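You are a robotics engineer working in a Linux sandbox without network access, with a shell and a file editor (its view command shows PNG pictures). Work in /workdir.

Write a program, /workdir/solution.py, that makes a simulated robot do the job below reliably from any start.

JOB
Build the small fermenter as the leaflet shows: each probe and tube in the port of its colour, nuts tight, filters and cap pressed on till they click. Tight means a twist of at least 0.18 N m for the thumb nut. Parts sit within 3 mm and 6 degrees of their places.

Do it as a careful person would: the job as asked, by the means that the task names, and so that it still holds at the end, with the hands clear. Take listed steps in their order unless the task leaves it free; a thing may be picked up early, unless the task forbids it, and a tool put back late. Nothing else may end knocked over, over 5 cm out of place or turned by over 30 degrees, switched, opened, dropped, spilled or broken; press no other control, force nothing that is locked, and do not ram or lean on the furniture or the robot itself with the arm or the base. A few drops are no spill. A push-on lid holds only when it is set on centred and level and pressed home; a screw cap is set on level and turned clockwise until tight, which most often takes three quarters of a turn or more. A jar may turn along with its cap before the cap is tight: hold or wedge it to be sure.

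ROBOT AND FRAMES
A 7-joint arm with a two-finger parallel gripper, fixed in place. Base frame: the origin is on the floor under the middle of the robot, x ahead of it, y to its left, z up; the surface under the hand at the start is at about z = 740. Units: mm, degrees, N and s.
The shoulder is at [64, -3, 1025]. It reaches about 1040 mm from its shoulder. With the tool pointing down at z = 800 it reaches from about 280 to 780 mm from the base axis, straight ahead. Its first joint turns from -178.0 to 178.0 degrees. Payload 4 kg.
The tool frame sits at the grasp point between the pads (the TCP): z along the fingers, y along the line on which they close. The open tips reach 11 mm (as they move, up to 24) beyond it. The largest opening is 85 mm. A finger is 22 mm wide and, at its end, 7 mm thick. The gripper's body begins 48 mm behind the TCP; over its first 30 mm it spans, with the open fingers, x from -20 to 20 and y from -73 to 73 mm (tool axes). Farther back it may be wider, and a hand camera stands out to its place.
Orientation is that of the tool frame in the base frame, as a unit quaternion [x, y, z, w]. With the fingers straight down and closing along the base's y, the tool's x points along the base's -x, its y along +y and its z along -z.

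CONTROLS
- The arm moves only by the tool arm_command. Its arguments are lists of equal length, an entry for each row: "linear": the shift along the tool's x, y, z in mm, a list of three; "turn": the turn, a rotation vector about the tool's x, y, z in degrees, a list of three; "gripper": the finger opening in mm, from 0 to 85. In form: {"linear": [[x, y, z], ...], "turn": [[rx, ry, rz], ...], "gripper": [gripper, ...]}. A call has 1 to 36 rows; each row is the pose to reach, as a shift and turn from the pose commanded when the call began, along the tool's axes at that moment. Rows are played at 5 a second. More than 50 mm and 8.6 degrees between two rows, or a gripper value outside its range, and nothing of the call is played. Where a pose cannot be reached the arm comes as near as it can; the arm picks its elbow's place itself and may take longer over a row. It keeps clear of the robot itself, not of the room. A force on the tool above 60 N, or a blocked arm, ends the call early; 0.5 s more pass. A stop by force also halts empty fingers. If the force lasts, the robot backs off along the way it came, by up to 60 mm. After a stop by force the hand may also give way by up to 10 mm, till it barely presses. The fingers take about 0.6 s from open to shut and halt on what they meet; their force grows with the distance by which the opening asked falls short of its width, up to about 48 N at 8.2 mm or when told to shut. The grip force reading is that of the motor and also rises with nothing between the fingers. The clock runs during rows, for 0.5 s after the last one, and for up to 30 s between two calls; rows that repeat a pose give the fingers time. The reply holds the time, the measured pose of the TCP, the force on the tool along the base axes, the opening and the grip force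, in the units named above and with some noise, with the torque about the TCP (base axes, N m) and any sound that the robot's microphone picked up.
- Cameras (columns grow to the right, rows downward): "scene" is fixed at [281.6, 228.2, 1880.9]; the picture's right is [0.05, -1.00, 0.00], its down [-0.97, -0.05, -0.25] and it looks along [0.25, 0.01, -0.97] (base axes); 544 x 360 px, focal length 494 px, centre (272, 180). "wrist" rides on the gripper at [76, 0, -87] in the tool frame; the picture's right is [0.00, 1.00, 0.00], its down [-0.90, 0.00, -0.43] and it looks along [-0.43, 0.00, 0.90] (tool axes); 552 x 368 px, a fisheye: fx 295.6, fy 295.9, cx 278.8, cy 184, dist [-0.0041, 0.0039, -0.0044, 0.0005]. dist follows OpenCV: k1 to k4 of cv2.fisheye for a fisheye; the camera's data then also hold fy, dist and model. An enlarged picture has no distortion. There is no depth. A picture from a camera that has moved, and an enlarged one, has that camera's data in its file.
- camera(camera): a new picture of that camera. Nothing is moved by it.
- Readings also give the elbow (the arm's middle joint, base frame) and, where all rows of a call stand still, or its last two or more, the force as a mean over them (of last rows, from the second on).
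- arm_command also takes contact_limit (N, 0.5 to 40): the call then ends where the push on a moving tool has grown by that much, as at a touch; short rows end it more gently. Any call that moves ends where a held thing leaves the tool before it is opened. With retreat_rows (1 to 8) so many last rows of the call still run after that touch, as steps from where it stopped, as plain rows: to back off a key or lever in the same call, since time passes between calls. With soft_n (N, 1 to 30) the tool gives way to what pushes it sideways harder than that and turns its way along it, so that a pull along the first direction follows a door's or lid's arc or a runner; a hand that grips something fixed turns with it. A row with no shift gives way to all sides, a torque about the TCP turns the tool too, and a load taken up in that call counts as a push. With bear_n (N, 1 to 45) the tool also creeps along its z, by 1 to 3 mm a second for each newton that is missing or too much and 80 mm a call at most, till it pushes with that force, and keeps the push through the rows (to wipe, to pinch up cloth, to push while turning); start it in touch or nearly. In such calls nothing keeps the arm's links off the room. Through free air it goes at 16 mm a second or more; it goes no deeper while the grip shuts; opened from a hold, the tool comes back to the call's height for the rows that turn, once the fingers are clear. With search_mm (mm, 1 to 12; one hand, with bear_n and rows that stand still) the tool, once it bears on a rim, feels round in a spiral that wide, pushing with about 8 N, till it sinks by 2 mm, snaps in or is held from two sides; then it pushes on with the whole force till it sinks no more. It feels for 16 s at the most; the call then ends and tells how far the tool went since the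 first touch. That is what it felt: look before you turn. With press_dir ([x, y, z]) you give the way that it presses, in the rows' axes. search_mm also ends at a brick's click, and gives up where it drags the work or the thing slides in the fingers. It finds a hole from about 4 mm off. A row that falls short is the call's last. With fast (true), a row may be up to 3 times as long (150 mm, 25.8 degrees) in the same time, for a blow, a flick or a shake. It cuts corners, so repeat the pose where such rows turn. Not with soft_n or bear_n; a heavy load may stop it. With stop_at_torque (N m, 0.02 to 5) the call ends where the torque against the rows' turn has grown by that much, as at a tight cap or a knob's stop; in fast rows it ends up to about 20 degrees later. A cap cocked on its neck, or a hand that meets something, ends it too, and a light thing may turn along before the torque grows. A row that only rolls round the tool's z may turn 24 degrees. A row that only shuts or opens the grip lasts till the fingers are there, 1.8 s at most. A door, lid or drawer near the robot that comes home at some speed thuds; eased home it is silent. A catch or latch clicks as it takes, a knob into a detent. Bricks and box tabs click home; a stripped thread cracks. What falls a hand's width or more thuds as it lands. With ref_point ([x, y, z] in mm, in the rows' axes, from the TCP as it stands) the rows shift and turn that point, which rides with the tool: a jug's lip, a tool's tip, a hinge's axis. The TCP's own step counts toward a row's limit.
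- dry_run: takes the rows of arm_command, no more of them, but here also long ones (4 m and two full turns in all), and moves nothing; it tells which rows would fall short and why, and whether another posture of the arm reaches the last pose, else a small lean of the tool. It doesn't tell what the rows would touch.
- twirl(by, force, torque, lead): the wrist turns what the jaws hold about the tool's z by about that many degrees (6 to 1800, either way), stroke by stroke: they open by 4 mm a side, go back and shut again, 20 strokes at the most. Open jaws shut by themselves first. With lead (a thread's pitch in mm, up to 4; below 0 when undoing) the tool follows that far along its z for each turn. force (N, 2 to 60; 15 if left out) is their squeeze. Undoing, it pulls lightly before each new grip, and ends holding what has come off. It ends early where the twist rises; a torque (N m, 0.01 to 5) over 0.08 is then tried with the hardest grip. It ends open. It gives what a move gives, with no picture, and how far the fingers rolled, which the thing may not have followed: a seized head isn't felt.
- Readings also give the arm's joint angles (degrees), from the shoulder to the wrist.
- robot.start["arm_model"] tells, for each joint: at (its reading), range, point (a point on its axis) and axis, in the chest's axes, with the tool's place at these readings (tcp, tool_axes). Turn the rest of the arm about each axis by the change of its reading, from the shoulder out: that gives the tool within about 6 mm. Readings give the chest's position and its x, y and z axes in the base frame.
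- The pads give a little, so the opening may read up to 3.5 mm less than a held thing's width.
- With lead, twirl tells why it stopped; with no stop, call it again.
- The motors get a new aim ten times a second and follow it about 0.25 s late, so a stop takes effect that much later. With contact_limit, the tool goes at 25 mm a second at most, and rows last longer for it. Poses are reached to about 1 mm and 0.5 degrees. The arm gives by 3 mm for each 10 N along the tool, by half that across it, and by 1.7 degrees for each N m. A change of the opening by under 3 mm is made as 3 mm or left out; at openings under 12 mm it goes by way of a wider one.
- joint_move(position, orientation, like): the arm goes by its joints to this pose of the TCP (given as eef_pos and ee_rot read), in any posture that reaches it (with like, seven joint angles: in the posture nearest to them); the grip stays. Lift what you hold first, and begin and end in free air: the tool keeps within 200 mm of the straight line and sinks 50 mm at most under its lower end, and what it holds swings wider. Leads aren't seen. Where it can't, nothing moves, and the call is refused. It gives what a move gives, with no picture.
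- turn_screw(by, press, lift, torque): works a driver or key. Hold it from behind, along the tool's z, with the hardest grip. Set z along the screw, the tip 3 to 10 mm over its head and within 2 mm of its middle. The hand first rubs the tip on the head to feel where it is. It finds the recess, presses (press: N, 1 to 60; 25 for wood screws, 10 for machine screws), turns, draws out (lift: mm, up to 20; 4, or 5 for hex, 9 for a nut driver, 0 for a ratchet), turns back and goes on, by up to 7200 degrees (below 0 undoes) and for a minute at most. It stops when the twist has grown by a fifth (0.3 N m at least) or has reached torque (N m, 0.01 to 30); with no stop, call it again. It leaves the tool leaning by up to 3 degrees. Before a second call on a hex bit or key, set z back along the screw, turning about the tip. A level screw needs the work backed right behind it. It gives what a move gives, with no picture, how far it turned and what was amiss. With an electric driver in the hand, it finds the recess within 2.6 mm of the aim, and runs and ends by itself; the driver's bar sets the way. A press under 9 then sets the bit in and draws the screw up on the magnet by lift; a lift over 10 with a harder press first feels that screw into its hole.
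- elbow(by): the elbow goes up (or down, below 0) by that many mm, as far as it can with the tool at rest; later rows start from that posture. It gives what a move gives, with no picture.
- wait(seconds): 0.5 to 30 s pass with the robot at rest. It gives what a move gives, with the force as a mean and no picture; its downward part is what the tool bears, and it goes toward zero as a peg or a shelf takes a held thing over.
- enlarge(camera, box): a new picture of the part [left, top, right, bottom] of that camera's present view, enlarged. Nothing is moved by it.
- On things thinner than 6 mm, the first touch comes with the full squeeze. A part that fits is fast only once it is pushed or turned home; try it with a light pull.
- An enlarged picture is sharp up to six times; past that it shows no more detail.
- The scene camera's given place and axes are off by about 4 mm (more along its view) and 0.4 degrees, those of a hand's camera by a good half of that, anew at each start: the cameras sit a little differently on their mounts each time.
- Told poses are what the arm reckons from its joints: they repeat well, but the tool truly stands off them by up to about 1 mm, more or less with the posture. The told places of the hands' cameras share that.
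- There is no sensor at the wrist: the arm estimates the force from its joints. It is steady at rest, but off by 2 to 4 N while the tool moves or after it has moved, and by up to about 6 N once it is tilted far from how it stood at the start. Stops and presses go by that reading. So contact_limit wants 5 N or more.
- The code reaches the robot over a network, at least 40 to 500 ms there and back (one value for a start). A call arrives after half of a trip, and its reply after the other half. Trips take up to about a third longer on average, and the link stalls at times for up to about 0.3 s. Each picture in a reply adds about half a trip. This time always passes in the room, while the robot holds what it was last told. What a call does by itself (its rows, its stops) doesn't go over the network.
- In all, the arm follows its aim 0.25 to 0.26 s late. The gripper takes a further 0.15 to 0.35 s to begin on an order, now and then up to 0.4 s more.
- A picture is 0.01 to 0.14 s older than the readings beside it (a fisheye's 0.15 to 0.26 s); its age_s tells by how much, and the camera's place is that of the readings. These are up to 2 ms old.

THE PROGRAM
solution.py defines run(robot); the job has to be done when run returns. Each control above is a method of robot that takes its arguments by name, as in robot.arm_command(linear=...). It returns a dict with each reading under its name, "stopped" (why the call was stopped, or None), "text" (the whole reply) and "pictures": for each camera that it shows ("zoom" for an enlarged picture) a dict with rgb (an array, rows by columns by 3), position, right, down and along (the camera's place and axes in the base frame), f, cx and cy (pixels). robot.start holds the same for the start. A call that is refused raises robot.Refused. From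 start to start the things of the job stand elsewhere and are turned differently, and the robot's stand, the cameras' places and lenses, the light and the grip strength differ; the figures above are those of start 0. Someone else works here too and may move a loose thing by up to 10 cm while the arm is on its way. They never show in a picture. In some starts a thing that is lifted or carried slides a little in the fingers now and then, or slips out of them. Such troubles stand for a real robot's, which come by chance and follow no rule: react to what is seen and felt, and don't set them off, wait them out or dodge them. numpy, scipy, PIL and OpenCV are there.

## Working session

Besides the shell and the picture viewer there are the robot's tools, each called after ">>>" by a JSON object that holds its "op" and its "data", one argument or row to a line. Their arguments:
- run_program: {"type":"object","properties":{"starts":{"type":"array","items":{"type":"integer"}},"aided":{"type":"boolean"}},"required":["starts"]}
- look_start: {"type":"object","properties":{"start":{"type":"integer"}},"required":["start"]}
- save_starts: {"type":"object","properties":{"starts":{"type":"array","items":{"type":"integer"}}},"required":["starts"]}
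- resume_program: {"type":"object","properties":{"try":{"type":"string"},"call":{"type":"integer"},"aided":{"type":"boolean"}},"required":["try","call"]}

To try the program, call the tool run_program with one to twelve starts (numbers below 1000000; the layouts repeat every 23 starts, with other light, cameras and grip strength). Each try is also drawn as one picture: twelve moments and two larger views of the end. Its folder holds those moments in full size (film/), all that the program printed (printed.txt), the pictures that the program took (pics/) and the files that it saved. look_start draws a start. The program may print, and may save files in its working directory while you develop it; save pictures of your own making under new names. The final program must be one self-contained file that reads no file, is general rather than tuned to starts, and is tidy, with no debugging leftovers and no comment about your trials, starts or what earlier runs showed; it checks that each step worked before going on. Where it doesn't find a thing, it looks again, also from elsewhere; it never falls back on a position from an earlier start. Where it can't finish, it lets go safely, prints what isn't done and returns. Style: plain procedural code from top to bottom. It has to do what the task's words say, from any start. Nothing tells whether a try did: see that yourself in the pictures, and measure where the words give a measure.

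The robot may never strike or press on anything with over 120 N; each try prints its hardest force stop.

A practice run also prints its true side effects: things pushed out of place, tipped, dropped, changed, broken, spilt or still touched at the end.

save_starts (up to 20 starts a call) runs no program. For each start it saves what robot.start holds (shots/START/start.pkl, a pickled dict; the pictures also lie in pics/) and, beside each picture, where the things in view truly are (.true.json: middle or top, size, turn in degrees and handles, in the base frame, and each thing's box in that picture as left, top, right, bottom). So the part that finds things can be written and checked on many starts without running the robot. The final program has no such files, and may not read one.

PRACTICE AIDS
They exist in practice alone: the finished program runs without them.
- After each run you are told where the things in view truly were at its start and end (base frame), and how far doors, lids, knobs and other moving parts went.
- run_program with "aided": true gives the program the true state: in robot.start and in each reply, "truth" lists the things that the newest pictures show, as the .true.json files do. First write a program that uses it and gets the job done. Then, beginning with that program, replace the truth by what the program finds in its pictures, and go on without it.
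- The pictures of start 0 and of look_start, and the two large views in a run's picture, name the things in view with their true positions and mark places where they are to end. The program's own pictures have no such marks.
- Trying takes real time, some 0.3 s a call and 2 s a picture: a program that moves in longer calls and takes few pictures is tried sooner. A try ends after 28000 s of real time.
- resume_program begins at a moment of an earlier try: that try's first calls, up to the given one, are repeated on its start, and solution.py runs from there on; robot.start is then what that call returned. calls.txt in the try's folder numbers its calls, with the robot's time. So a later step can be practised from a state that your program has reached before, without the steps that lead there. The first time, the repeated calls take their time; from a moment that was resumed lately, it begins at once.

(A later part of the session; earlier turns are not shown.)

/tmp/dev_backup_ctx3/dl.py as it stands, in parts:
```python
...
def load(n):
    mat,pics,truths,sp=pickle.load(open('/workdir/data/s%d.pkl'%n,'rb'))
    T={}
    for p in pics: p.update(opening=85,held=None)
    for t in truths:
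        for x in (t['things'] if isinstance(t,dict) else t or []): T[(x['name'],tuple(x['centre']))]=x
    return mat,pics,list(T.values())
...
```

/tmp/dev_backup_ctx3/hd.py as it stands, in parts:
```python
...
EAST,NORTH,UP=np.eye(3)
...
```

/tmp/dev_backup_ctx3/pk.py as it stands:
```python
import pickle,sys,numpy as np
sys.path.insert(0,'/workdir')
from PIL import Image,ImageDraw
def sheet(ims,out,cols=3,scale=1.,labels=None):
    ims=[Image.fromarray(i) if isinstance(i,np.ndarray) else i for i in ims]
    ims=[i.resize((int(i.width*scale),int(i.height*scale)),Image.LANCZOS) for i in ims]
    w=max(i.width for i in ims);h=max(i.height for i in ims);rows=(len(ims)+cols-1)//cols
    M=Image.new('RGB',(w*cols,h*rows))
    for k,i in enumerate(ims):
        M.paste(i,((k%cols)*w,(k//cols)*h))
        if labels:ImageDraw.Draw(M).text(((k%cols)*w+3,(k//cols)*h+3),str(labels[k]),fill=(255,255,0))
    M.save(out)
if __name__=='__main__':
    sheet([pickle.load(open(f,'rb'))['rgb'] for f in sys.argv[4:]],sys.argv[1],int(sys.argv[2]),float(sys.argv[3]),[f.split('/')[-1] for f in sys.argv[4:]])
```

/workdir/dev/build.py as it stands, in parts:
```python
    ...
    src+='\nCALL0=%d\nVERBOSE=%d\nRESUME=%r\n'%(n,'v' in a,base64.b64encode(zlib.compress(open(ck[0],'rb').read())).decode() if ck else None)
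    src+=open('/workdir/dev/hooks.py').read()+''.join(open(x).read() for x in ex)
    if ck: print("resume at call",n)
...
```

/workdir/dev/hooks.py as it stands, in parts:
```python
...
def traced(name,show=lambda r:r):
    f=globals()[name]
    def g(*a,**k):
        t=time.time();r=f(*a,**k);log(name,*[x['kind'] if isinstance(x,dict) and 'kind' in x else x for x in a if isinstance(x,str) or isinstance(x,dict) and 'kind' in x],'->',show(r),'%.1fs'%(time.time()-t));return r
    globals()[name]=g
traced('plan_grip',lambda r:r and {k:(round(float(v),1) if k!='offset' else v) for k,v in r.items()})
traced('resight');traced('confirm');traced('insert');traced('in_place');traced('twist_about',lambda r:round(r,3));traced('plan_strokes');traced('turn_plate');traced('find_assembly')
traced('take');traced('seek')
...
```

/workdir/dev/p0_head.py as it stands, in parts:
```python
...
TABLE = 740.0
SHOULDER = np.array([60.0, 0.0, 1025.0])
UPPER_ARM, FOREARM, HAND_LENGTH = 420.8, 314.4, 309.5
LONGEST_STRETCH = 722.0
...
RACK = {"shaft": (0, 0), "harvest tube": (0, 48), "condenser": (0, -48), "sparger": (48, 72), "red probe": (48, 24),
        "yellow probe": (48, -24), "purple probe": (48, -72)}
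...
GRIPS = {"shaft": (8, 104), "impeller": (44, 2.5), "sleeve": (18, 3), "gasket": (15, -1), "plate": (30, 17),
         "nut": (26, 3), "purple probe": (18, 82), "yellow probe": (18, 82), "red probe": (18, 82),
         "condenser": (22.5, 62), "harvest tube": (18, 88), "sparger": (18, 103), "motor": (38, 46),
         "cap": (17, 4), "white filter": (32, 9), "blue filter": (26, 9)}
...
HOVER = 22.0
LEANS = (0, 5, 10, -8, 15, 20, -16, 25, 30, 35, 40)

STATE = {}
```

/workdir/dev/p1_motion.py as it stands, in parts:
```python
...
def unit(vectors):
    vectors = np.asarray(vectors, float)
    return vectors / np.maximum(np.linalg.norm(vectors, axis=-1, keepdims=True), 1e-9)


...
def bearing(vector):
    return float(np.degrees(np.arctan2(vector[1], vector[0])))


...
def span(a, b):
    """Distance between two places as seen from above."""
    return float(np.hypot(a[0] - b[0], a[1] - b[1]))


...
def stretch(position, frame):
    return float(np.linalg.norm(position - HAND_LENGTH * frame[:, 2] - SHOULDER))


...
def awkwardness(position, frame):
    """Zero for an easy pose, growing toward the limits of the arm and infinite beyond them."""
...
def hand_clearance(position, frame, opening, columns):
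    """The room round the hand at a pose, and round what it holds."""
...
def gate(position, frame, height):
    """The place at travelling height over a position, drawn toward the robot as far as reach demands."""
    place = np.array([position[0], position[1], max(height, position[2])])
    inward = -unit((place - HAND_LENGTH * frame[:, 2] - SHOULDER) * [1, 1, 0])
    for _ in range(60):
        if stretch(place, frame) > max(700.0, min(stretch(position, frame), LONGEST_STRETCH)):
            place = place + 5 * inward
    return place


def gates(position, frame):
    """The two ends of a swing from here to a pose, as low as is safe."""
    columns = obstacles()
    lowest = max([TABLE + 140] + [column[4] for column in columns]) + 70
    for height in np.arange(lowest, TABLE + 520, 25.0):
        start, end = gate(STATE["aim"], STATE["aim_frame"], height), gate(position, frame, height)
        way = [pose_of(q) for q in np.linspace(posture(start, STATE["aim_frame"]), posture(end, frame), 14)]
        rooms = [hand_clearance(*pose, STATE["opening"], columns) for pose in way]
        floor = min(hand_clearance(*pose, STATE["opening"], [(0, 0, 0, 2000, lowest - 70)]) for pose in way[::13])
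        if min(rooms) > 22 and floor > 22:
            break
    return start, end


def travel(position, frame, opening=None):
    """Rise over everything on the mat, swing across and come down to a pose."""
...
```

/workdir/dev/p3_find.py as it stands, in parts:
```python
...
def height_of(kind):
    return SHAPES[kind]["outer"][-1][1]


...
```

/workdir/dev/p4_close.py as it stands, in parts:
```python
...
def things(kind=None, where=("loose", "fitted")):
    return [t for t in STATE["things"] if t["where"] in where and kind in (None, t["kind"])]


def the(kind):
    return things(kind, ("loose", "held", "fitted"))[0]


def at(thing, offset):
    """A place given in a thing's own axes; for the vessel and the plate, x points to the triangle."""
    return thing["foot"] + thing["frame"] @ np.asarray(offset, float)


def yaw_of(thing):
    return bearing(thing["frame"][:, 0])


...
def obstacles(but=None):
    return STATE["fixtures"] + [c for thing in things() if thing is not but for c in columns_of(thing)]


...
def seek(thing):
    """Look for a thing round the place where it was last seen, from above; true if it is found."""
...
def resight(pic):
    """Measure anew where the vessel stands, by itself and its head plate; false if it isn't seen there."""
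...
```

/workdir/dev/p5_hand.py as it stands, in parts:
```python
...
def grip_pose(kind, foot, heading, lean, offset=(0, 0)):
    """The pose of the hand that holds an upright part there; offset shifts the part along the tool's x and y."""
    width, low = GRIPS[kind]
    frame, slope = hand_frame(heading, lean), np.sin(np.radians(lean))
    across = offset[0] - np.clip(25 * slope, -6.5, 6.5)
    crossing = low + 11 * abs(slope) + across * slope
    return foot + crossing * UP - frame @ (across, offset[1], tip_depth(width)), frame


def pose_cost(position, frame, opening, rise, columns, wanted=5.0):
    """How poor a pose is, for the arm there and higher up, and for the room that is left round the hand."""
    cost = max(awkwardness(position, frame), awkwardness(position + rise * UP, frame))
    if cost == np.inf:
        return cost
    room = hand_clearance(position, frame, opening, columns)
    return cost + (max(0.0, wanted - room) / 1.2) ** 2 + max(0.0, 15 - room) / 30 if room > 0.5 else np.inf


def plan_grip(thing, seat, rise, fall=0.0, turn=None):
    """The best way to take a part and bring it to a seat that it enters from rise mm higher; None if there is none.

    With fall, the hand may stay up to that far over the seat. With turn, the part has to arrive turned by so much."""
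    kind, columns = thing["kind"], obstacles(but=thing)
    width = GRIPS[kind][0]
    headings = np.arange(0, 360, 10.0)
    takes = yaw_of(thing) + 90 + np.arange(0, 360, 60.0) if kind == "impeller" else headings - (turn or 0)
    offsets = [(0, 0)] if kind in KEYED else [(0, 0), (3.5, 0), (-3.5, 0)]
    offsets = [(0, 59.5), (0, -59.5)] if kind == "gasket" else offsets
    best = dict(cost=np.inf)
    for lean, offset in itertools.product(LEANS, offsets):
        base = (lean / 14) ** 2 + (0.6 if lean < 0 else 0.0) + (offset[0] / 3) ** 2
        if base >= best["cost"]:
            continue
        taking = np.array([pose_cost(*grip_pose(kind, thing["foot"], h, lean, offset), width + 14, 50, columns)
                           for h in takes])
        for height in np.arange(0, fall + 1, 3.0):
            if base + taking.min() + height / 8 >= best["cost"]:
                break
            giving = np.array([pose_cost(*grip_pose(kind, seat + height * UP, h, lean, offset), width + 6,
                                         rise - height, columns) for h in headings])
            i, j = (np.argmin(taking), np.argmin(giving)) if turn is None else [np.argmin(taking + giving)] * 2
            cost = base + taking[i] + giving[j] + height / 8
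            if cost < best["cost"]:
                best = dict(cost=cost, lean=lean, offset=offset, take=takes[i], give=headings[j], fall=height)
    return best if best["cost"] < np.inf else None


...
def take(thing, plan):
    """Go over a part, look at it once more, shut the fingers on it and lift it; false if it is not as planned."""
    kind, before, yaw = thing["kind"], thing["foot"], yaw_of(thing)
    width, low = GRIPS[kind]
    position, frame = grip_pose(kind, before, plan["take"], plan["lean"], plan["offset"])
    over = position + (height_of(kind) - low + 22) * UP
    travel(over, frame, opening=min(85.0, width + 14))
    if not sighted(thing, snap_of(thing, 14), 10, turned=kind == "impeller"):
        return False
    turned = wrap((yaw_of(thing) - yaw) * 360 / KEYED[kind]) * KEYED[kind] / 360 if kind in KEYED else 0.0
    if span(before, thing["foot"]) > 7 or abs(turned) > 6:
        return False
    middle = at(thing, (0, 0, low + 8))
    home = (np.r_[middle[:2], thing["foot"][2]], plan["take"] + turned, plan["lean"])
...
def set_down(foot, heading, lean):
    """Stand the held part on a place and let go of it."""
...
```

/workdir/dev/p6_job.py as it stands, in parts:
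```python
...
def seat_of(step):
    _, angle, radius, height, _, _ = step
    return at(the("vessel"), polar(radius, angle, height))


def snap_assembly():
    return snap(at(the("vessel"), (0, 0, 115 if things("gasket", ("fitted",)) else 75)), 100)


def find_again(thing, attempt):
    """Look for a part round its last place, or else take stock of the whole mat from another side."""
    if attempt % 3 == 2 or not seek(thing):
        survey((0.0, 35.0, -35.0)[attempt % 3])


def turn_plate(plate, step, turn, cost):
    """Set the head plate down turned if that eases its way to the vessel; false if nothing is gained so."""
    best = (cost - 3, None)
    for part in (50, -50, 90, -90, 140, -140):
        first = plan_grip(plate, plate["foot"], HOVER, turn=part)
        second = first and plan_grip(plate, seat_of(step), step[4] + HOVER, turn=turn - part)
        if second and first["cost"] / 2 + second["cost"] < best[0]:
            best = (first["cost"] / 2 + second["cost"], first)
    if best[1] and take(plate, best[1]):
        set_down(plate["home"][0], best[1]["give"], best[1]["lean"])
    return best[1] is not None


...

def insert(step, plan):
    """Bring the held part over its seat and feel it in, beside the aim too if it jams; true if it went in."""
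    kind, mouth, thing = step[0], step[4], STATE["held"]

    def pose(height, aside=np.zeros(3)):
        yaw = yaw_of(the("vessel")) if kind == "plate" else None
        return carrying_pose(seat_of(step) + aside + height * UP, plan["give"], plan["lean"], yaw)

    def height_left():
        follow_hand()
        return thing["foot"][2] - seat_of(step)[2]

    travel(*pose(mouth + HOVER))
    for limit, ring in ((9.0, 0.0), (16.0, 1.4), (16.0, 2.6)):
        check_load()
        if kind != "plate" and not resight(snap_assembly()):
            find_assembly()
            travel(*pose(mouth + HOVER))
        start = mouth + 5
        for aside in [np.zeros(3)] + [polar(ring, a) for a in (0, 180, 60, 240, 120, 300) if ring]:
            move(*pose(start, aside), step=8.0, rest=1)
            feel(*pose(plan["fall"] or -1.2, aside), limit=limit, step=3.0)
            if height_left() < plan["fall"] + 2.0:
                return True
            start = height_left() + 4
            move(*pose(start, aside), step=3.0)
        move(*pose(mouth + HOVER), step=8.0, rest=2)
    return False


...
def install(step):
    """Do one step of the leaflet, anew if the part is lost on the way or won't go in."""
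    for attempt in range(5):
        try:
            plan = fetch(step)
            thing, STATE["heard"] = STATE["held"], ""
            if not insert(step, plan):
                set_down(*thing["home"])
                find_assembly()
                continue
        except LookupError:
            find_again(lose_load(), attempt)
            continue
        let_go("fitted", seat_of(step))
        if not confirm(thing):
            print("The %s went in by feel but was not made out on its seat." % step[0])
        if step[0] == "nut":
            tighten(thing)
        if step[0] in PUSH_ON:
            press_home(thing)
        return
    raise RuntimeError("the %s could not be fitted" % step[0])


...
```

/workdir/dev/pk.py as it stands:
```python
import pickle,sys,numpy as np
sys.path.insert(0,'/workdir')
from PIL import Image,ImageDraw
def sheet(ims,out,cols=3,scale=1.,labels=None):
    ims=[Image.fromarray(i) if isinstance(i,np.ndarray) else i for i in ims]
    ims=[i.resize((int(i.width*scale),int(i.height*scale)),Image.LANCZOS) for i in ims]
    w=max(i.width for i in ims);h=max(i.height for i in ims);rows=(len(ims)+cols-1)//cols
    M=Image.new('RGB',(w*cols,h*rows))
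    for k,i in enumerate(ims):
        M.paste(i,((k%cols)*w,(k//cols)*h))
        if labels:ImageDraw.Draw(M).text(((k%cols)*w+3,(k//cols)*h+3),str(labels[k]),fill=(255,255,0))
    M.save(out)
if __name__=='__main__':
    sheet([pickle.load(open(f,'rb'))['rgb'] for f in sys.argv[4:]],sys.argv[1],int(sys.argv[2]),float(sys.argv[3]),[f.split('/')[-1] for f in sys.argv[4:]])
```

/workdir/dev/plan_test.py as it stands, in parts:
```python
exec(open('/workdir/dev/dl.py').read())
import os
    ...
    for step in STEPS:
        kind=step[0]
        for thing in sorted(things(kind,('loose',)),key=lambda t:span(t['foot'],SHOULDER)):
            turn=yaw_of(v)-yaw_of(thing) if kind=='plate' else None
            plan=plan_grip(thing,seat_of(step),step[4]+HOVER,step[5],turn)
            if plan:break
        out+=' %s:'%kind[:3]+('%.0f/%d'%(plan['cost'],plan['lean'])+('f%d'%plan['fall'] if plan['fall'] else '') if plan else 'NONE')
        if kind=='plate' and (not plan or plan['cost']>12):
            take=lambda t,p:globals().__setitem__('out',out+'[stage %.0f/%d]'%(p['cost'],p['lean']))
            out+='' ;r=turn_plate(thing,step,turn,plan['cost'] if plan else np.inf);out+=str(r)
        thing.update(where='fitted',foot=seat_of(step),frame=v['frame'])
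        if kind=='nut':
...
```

```bash
cd /workdir && cat > /tmp/a.py <<'E'
exec(open('/workdir/dev/dl.py').read())
STATE.update(pickle.load(open('/workdir/data/st6.pkl','rb')))
print(STATE['mat'])
for t in STATE['things']: print(t['kind'],t['foot'],round(span(t['foot'],SHOULDER)))
mat,pics,T=load(6)
cv2.imwrite('/workdir/m.png',cv2.resize(np.vstack([np.hstack([p['rgb'] for p in pics[1:5]][::-1]),np.hstack([p['rgb'] for p in pics[5:9]])][::-1]),None,fx=.8,fy=.8)[...,::-1])
E
python /tmp/a.py
```

```text
(252.0, 792.0, -356.0, 744.0)
shaft [ 702. -118.  745.] 653
harvest tube [703.68 -70.03 745.  ] 647
condenser [ 700.32 -165.97  745.  ] 661
sparger [752.48 -47.72 745.  ] 694
red probe [750.81 -95.69 745.  ] 697
yellow probe [ 749.13 -143.66  745.  ] 704
purple probe [ 747.46 -191.63  745.  ] 714
plate [701.91 404.96 740.  ] 759
vessel [617.73 208.66 740.  ] 595
gasket [570.92 -59.73 752.  ] 514
blue filter [411.54 361.13 740.  ] 504
cap [469.05 133.33 740.  ] 430
white filter [448.2  560.04 740.  ] 681
nut [745.15 226.73 740.  ] 722
nut [576.81 498.28 740.  ] 718
nut [374.69 170.34 740.  ] 358
motor [656.73 596.22 740.  ] 844
impeller [703.94  37.6  740.  ] 645
impeller [465.6 484.3 740. ] 632
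sleeve [789.41  39.17 740.  ] 730
```

View /workdir/m.png

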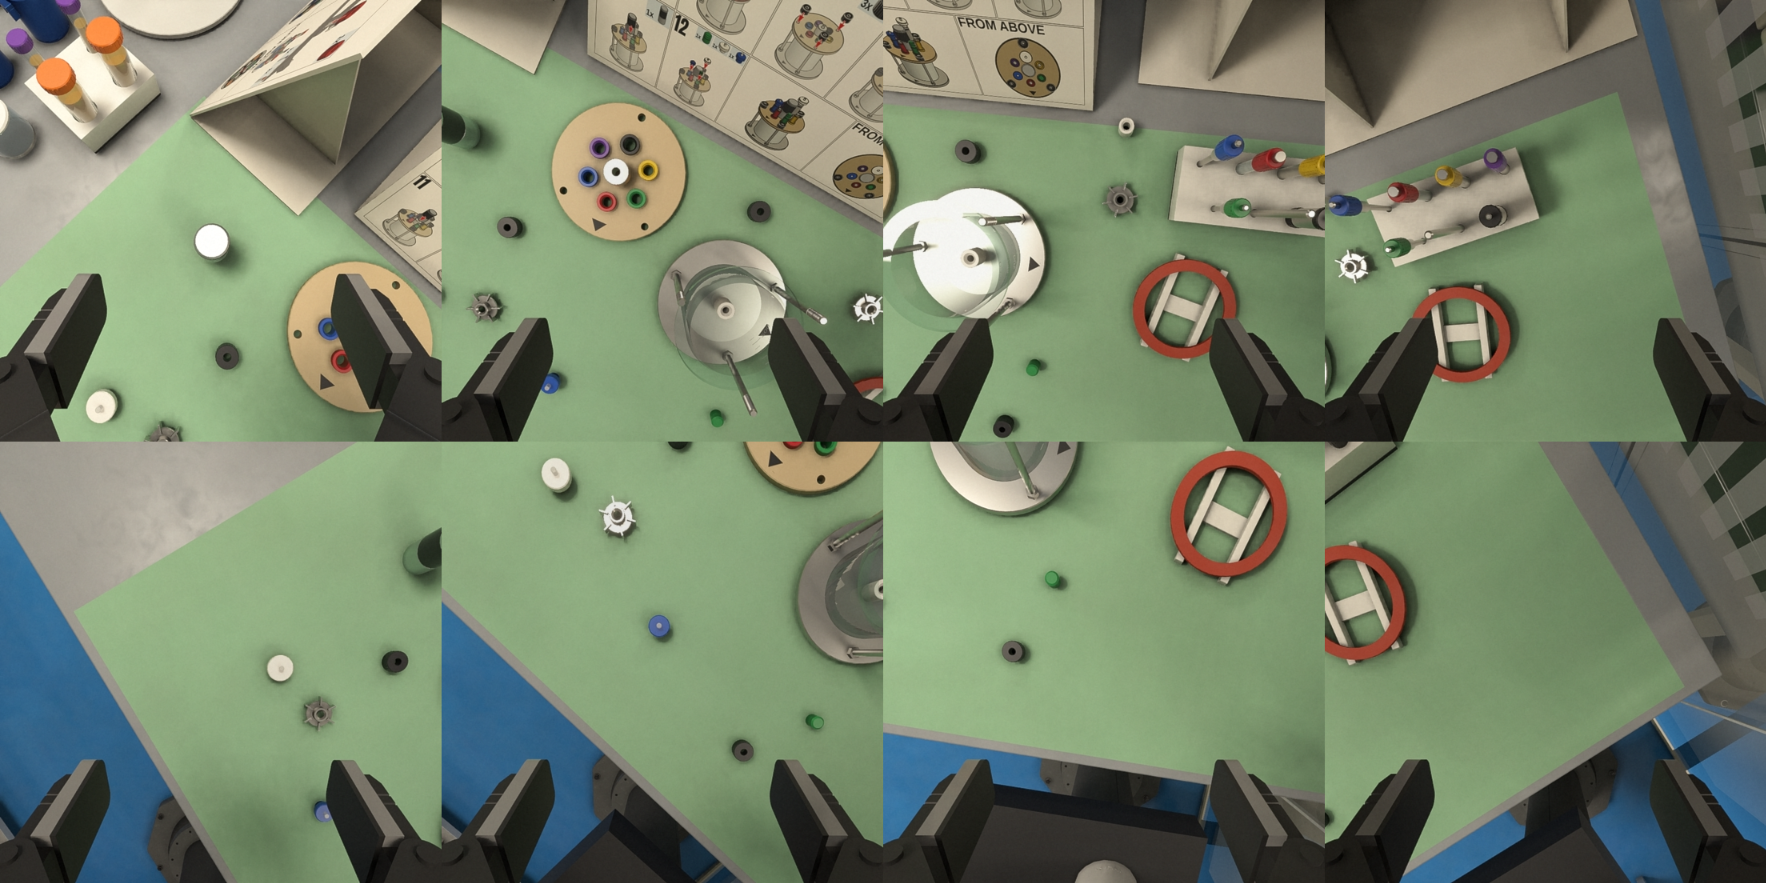

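```bash
cd /workdir && cat > /tmp/a.py <<'E'
exec(open('/workdir/dev/dl.py').read())
STATE.update(pickle.load(open('/workdir/data/st6.pkl','rb')))
nut=[t for t in things('nut') if t['foot'][0]>740][0];v=the('vessel');out=bearing(nut['foot']-SHOULDER)
for stage in (0,1):
    if stage:
        the('plate').update(foot=at(v,(0,0,110)),frame=v['frame']);STATE['things']=[t for t in STATE['things'] if t['kind'] not in('impeller','sleeve','gasket')]
    cols=obstacles(nut);print('stage',stage)
    for lean in (0,3,6,10,15,20,30,40,50,60,70):
        b=[]
        for h in range(-180,180,5):
            for off in (0,3.5,-3.5,7):
                p,F=grip_pose('nut',nut['foot'],out+h,lean,(off,0))
                a=max(awkwardness(p,F),awkwardness(p+25*UP,F))
                if a<np.inf: b.append((round(hand_clearance(p,F,36,cols),1),h,off,round(a,1)))
        print(lean,sorted(b)[::-1][:3])
E
python /tmp/a.py; cat dev/hd.py; ls runs/022_start0/film
```

```text
stage 0
0 [(2.0, 40, 7, 7.4), (2.0, 35, 7, 7.2), (2.0, 30, 7, 7.1)]
3 [(6.1, -10, -3.5, 5.0), (5.7, -15, -3.5, 5.0), (5.6, -5, -3.5, 4.9)]
6 [(2.2, -10, -3.5, 1.4), (1.8, -15, -3.5, 1.5), (1.7, -5, -3.5, 1.3)]
10 [(-2.5, -65, -3.5, 3.3), (-2.8, 40, -3.5, 0.4), (-2.8, -10, -3.5, 0.0)]
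15 [(-4.2, 40, -3.5, 0.2), (-4.4, 80, 7, 6.0), (-4.6, -60, -3.5, 0.8)]
20 [(-2.7, 80, 7, 5.6), (-3.6, 80, 3.5, 5.6), (-4.3, 80, 0, 5.7)]
30 [(3.0, 80, 7, 5.8), (1.6, 80, 3.5, 5.7), (0.3, 80, 0, 5.7)]
40 [(4.0, 75, 7, 2.8), (2.6, 75, 3.5, 2.8), (1.4, 75, 0, 2.8)]
50 [(7.5, 75, 7, 4.1), (7.4, 75, 3.5, 4.1), (7.4, 75, 0, 4.1)]
60 [(1.6, 70, 7, 2.7), (1.0, 70, 3.5, 2.7), (0.7, 70, 0, 2.7)]
70 [(1.5, 70, 0, 4.5), (1.5, 70, -3.5, 4.5), (1.3, 70, 3.5, 4.5)]
stage 1
0 [(-13.0, 35, 7, 7.2), (-13.0, 30, 7, 7.1), (-13.0, 25, 7, 6.9)]
3 [(-10.4, -10, -3.5, 5.0), (-10.8, -15, -3.5, 5.0), (-10.9, -5, -3.5, 4.9)]
6 [(-14.3, -10, -3.5, 1.4), (-14.7, -15, -3.5, 1.5), (-14.8, -5, -3.5, 1.3)]
10 [(-19.0, -65, -3.5, 3.3), (-19.3, 40, -3.5, 0.4), (-19.3, -10, -3.5, 0.0)]
15 [(-20.7, 40, -3.5, 0.2), (-20.9, 80, 7, 6.0), (-21.1, -60, -3.5, 0.8)]
20 [(-19.2, 80, 7, 5.6), (-20.1, 80, 3.5, 5.6), (-20.8, 80, 0, 5.7)]
30 [(-13.5, 80, 7, 5.8), (-14.9, 80, 3.5, 5.7), (-16.2, 80, 0, 5.7)]
40 [(-6.0, 80, 7, 7.3), (-7.5, 80, 3.5, 7.2), (-9.0, 80, 0, 7.1)]
50 [(-6.3, 75, 7, 4.1), (-7.4, 75, 3.5, 4.1), (-8.6, 75, 0, 4.1)]
60 [(-2.2, 75, 7, 6.9), (-3.0, 75, 3.5, 6.8), (-3.8, 75, 0, 6.8)]
70 [(-5.4, 70, 7, 4.6), (-5.9, 70, 3.5, 4.5), (-6.4, 70, 0, 4.5)]
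import itertools, sys, pickle
import cv2
import numpy as np
from scipy.spatial.transform import Rotation
EAST,NORTH,UP=np.eye(3)
def unit(v):
    v=np.asarray(v,float);return v/np.maximum(np.linalg.norm(v,axis=-1,keepdims=True),1e-9)
exec(open('/workdir/dev/p2_edges.py').read())
def draw(pic,edges,up=2):
    im=cv2.resize(pic['rgb'],None,fx=up,fy=up,interpolation=cv2.INTER_CUBIC)
    for u in project(pic,edges[:,:3])*up-.5:
        if abs(u).max()<5000:cv2.circle(im,(int(u[0]*8),int(u[1]*8)),6,(255,0,255),-1,cv2.LINE_AA,3)
    return im
00_389s.png
01_413s.png
02_458s.png
03_484s.png
04_509s.png
05_565s.png
06_597s.png
07_664s.png
08_704s.png
09_742s.png
10_824s.png
11_850s.png
```

View /workdir/runs/022_start0/film.png

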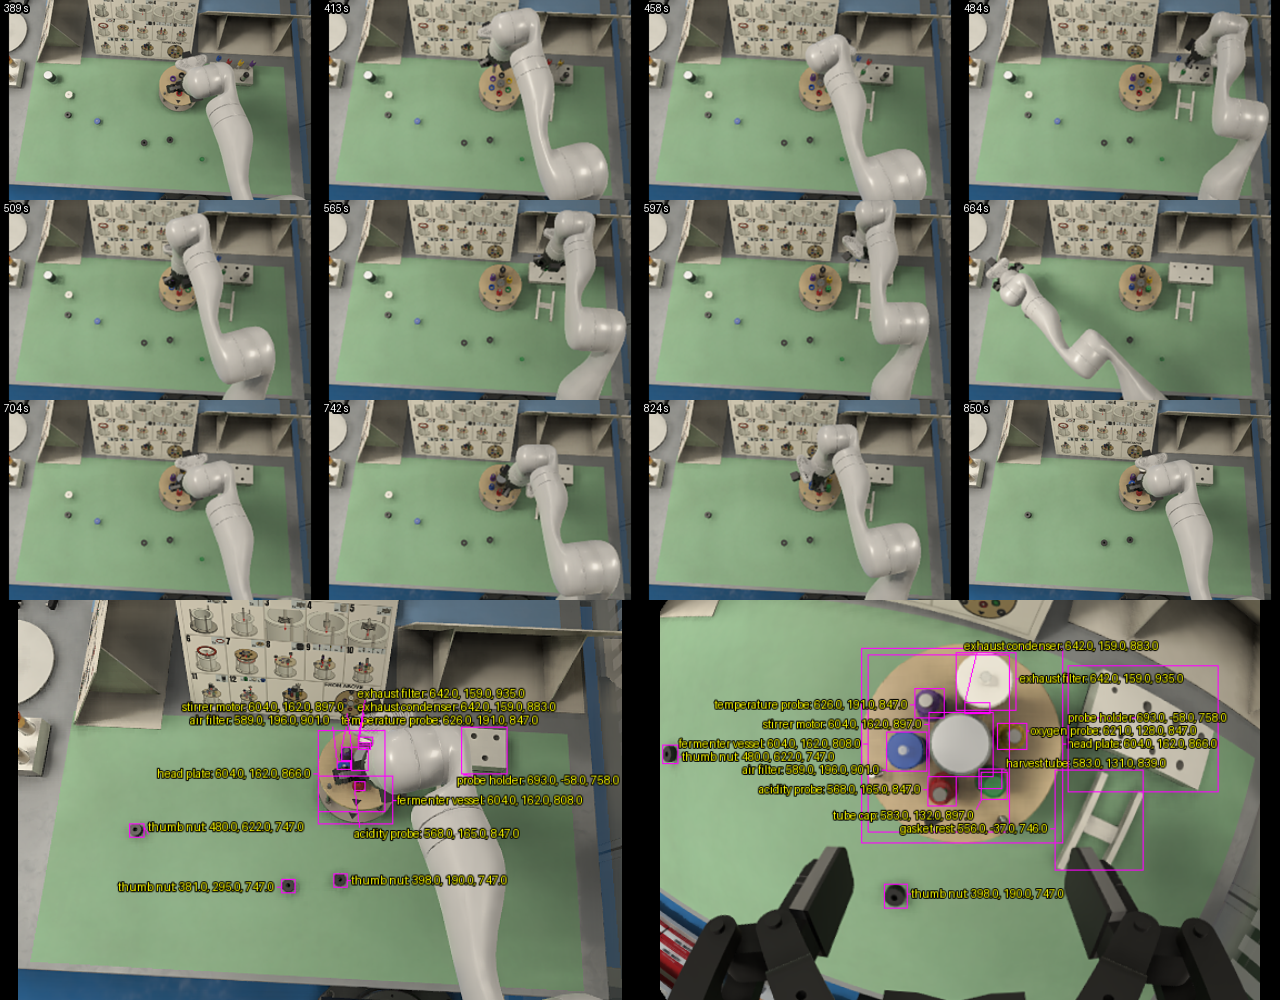

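```bash
cd /workdir && python - <<'E'
s=open('dev/p0_head.py').read()
s=s.replace("LEANS = (0, 5, 10, -8, 15, 20, -16, 25, 30, 35, 40)","LEANS = (0, 3, 6, 10, -8, 15, 20, -16, 25, 30, 35, 40, 50)")
open('dev/p0_head.py','w').write(s)
s=open('dev/p1_motion.py').read()
a=s.index("    inward = -unit(");b=s.index("def gates")
s=s[:a]+'''    wrist, limit = place - HAND_LENGTH * frame[:, 2] - SHOULDER, np.clip(stretch(position, frame), 705, LONGEST_STRETCH)
    excess = np.hypot(wrist[0], wrist[1]) - np.sqrt(max(limit ** 2 - wrist[2] ** 2, 300.0 ** 2))
    return place - max(excess, 0.0) * unit(wrist * [1, 1, 0])


'''+s[b:]
open('dev/p1_motion.py','w').write(s)
s=open('dev/p5_hand.py').read()
a=s.index("def pose_cost");b=s.index("def plan_grip")
s=s[:a]+'''def pose_cost(position, frame, opening, rise, columns, wanted=5.0):
    """How poor a pose is, for the arm there and higher up, and for the room round the hand on its way out."""
    over = position + rise * UP
    cost = max(awkwardness(position, frame), awkwardness(over, frame))
    if cost == np.inf:
        return cost
    room, top = hand_clearance(position, frame, opening, columns), gate(over, frame, TABLE + 240)
    if room > 0.5 and span(over, top) > 5:
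        room = min([room] + [hand_clearance(p, frame, opening, columns) for p in np.linspace(over, top, 6)[1:5]])
    return cost + (max(0.0, wanted - room) / 1.2) ** 2 + max(0.0, 15 - room) / 30 if room > 0.5 else np.inf


'''+s[b:]
s=s.replace("    width = GRIPS[kind][0]\n    headings","    width, low = GRIPS[kind]\n    headings")
s=s.replace('''width + 14, 50, columns)
                           for h in takes])''','''width + 14,
                                     height_of(kind) - low + HOVER, columns) for h in takes])''')
s=s.replace("over = position + (height_of(kind) - low + 22) * UP","over = position + (height_of(kind) - low + HOVER) * UP")
s+='''def free_place(thing):
    """A place near a part that is easy to reach and has plenty of room round it."""
    near, far, right, left = STATE["mat"]
    columns = np.array(obstacles(but=thing))

    def cost(place):
        gap = np.min(np.hypot(columns[:, 0] - place[0], columns[:, 1] - place[1]) - columns[:, 3])
        crowding = max(0.0, 90 - gap) + max(0.0, 200 - span(place, the("vessel")["foot"]))
        return crowding + max(0.0, abs(span(place, SHOULDER) - 490) - 110) + span(place, thing["foot"]) / 20

    places = itertools.product(np.arange(near + 60, far - 90, 15.0), np.arange(right + 80, left - 80, 15.0), [TABLE])
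    return np.array(min(places, key=cost))


def put_aside(thing, place, turn=None):
    """Move a loose part to a place from which it is easier to fit; false if it could not be taken."""
    plan = plan_grip(thing, place, HOVER, turn=turn)
    if not plan or not take(thing, plan):
        return False
    set_down(place, plan["give"], plan["lean"])
    return True


'''
open('dev/p5_hand.py','w').write(s)
s=open('dev/p6_job.py').read()
a=s.index("def turn_plate");b=s.index("def insert")
s=s[:a]+'''def helpful_turn(plate, step, turn, cost):
    """By how much to turn the head plate where it lies, if that eases its way to the vessel; else None."""
    best = (cost - 3, None)
    for part in (50, -50, 90, -90, 140, -140):
        first = plan_grip(plate, plate["foot"], HOVER, turn=part)
        second = first and plan_grip(plate, seat_of(step), step[4] + HOVER, turn=turn - part)
        if second and first["cost"] / 2 + second["cost"] < best[0]:
            best = (first["cost"] / 2 + second["cost"], part)
    return best[1]


def clear_round_vessel():
    """Move aside the parts that the hand could hardly get at once the head plate is on."""
    vessel = the("vessel")
    for thing in things(where=("loose",)):
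        if thing["kind"] not in (*RACK, "plate") and span(thing["foot"], vessel["foot"]) < 260:
            place = free_place(thing)
            STATE["fixtures"] += [(*vessel["foot"][:2], 0, 83, TABLE + 135), (*vessel["foot"][:2], 0, 55, TABLE + 210)]
            plan = plan_grip(thing, place, HOVER)
            del STATE["fixtures"][-2:]
            if (not plan or plan["cost"] > 12) and not put_aside(thing, place) and seek(thing):
                put_aside(thing, free_place(thing))


def fetch(step):
    """Take a loose part for a step and lift it. Returns the plan for its grip."""
    kind, _, _, _, mouth, fall = step
    for attempt in range(8):
        for thing in sorted(things(kind, ("loose",)), key=lambda t: span(t["foot"], SHOULDER)):
            turn = yaw_of(the("vessel")) - yaw_of(thing) if kind == "plate" else None
            plan = plan_grip(thing, seat_of(step), mouth + HOVER, fall, turn)
            if plan:
                break
        cost = plan["cost"] if plan else np.inf
        part = helpful_turn(thing, step, turn, cost) if kind == "plate" and cost > 12 else None
        if part:
            put_aside(thing, thing["foot"], part)
        elif plan:
            if kind == "plate":
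                travel(*grip_pose(kind, seat_of(step) + (mouth + HOVER) * UP, plan["give"], plan["lean"]), opening=85.0)
                resight(snap_assembly())
            if take(thing, plan):
                return plan
        elif kind not in (*RACK, "plate", "gasket"):
            put_aside(thing, free_place(thing))
        find_again(thing, attempt)
    raise RuntimeError("the %s could not be taken" % kind)


'''+s[b:]
s=s.replace('''        try:
            plan = fetch(step)''','''        try:
            if step[0] == "plate":
                clear_round_vessel()
            plan = fetch(step)''')
open('dev/p6_job.py','w').write(s)
s=open('dev/hooks.py').read()
s=s.replace("traced('turn_plate')","traced('helpful_turn');traced('put_aside')")
open('dev/hooks.py','w').write(s)
s=open('dev/plan_test.py').read()
a=s.index("            take=lambda");b=s.index("        thing.update(where='fitted'")
s=s[:a]+"            out+='[turn %s]'%helpful_turn(thing,step,turn,plan['cost'] if plan else np.inf)\n"+s[b:]
s=s.replace("        kind=step[0]\n","""        kind=step[0]
        if kind=='plate':
            def put_aside(t,place,turn=None):
                global out
                p=plan_grip(t,place,HOVER);out+=' [aside %s %s %s]'%(t['kind'],place[:2],p and (round(p['cost']),p['lean']));t['foot']=place;return True
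            clear_round_vessel()
""")
open('dev/plan_test.py','w').write(s)
E
(timeout 560 python dev/plan_test.py 0 1 2 3 4 5 > /tmp/p1.txt 2>&1 &); timeout 560 python dev/plan_test.py 6 7 11 13 16 19; sleep 5; cat /tmp/p1.txt
```

```text
 6 r595 [('nut', 318)]
   sha:0/3 imp:6/3f42 sle:16/30f15 imp:1/6f3 gas:2/0f6 [aside nut [522. 384.] (7, 3)] pla:2/15 nut:1/-8(0,265) nut:0/0(0,265) nut:1/10(0,265) pur:2/10 yel:1/10 red:1/10 con:0/0 har:5/0 spa:5/10 mot:6/30 cap:1/0 whi:0/3 blu:1/6 38s
 7 r595 [('nut', 140)]
   sha:0/0 imp:6/0f42 sle:3/3f21 imp:1/0f6 gas:2/0f6 pla:1/15 nut:0/0(0,265) nut:0/3(0,265) nut:6/30(0,265) pur:2/15 yel:3/-8 red:2/-8 con:0/0 har:4/3 spa:6/-8 mot:8/35 cap:1/0 whi:14/40 blu:1/6 36s
11 r685 [('nut', 143)]
   sha:0/6 imp:6/6f42 sle:3/10f21 imp:1/10f3 gas:2/0f6 pla:NONE[turn -90] nut:3/15(21,105) nut:1/6(0,265) nut:1/15(15,125) pur:1/10 yel:3/20 red:3/20 con:0/3 har:6/15 spa:7/20 mot:3/20 cap:4/15 whi:0/6 blu:5/15 66s
13 r600 [('nut', 110)]
   sha:0/3 imp:6/-8f42 sle:3/3f21 imp:1/0f6 gas:1/0f6 pla:0/0 nut:0/0(0,265) nut:0/0(0,265) nut:1/10(0,265) pur:4/25 yel:4/-16 red:4/-16 con:0/3 har:4/0 spa:9/-16 mot:4/25 cap:4/10 whi:0/0 blu:1/6 37s
16 r585 [('nut', 213)]
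   sha:0/6 imp:6/-8f42 sle:3/3f21 imp:1/6f3 gas:2/0f6 pla:2/10 nut:1/3(0,265) nut:0/3(0,265) nut:1/15(0,265) pur:3/20 yel:3/20 red:4/-16 con:0/3 har:4/6 spa:10/-16 mot:10/35 cap:3/6 whi:0/6 blu:1/6 46s
19 r567 [('nut', 246), ('motor', 7)]
   sha:0/0 imp:6/0f42 sle:3/3f21 imp:1/0f6 gas:1/0f6 pla:0/0 nut:0/0(0,265) nut:0/0(6,265) nut:0/0(0,265) pur:4/-16 yel:3/-8 red:3/-16 con:0/3 har:4/0 spa:7/-8 mot:2/20 cap:1/0 whi:0/0 blu:2/-8 32s
 0 r566 [('nut', 105)]
   sha:0/0 imp:6/3f42 sle:4/0f21 imp:1/6f3 gas:2/0f6 pla:1/6 nut:0/0(0,265) nut:0/0(0,265) nut:1/15(0,265) pur:1/10 yel:2/15 red:2/-8 con:0/0 har:4/0 spa:7/-8 mot:13/40 cap:3/-8 whi:3/25 blu:1/6 38s
 1 r562 [('nut', 270)]
   sha:0/0 imp:6/0f42 sle:3/0f21 imp:1/0f6 gas:2/0f6 pla:2/10 nut:1/-8(0,265) nut:0/0(0,265) nut:1/10(0,265) pur:3/-8 yel:4/-16 red:5/-16 con:0/3 har:4/0 spa:11/-16 mot:1/10 cap:2/-8 whi:0/0 blu:1/6 38s
 2 r636 [('nut', 186)]
   sha:0/6 imp:6/3f42 sle:3/0f21 imp:1/6f3 gas:2/0f6 pla:4/20 nut:0/0(0,265) nut:1/10(12,135) nut:0/3(0,265) pur:3/20 yel:3/20 red:3/20 con:1/10 har:4/3 spa:9/20 mot:0/3 cap:1/0 whi:2/15 blu:1/6 45s
 3 r589 [('nut', 195)]
   sha:0/0 imp:6/0f42 sle:3/3f21 imp:1/6f3 gas:2/0f6 pla:2/6 nut:1/0(0,265) nut:0/0(0,265) nut:0/6(0,265) pur:4/-16 yel:3/-8 red:2/15 con:0/3 har:4/0 spa:5/3 mot:0/0 cap:1/0 whi:0/0 blu:5/25 33s
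 4 r585 [('nut', 306)]
   sha:0/0 imp:6/-8f42 sle:3/3f21 imp:1/0f6 gas:2/0f6 pla:0/0 nut:0/0(0,265) nut:2/10(6,265) nut:2/20(0,265) pur:4/-8 yel:3/-8 red:3/-16 con:0/0 har:4/3 spa:7/-8 mot:0/6 cap:1/0 whi:0/0 blu:4/25 40s
 5 r626 [('nut', 120)]
   sha:0/0 imp:6/0f42 sle:3/3f21 imp:1/0f6 gas:1/0f6 pla:1/10 nut:0/0(0,265) nut:2/20(9,145) nut:11/40(0,265) pur:4/20 yel:4/-16 red:7/-16 con:1/6 har:4/0 spa:14/35 mot:0/0 cap:1/0 whi:0/6 blu:1/6 34s
```

```bash
cd /workdir; ls dev runs; wc -l dev/p*.py
```

```text
dev:
build.py
cal0.py
dl.py
e1.py
e2.py
e3.py
e4.py
e5.py
e6.py
fit0.py
hd.py
hooks.py
lib0.py
m1.py
m10.py
m11.py
m12.py
m2.py
m3.py
m4.py
m5.py
m6.py
m7.py
m8.py
m9.py
p0_head.py
p1_motion.py
p2_edges.py
p3_find.py
p4_close.py
p5_hand.py
p6_job.py
pk.py
plan_test.py
rect.py
shape.py
x1.py
x2.py
xs.py

runs:
002_start1
003_start0
005_start0
006_start0
007_start0
008_start0
009_start6
010_start0
010_start6
011_start1
011_start11
011_start13
011_start16
011_start19
011_start2
011_start3
011_start4
011_start5
011_start7
012_start0
013_start0
014_start0
015_start0
016_start0
017_start0
018_start0
019_start0
020_start0
021_start0
022_start0
  106 dev/p0_head.py
  285 dev/p1_motion.py
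  174 dev/p2_edges.py
  127 dev/p3_find.py
  260 dev/p4_close.py
  186 dev/p5_hand.py
  276 dev/p6_job.py
   14 dev/pk.py
   32 dev/plan_test.py
 1460 total
```

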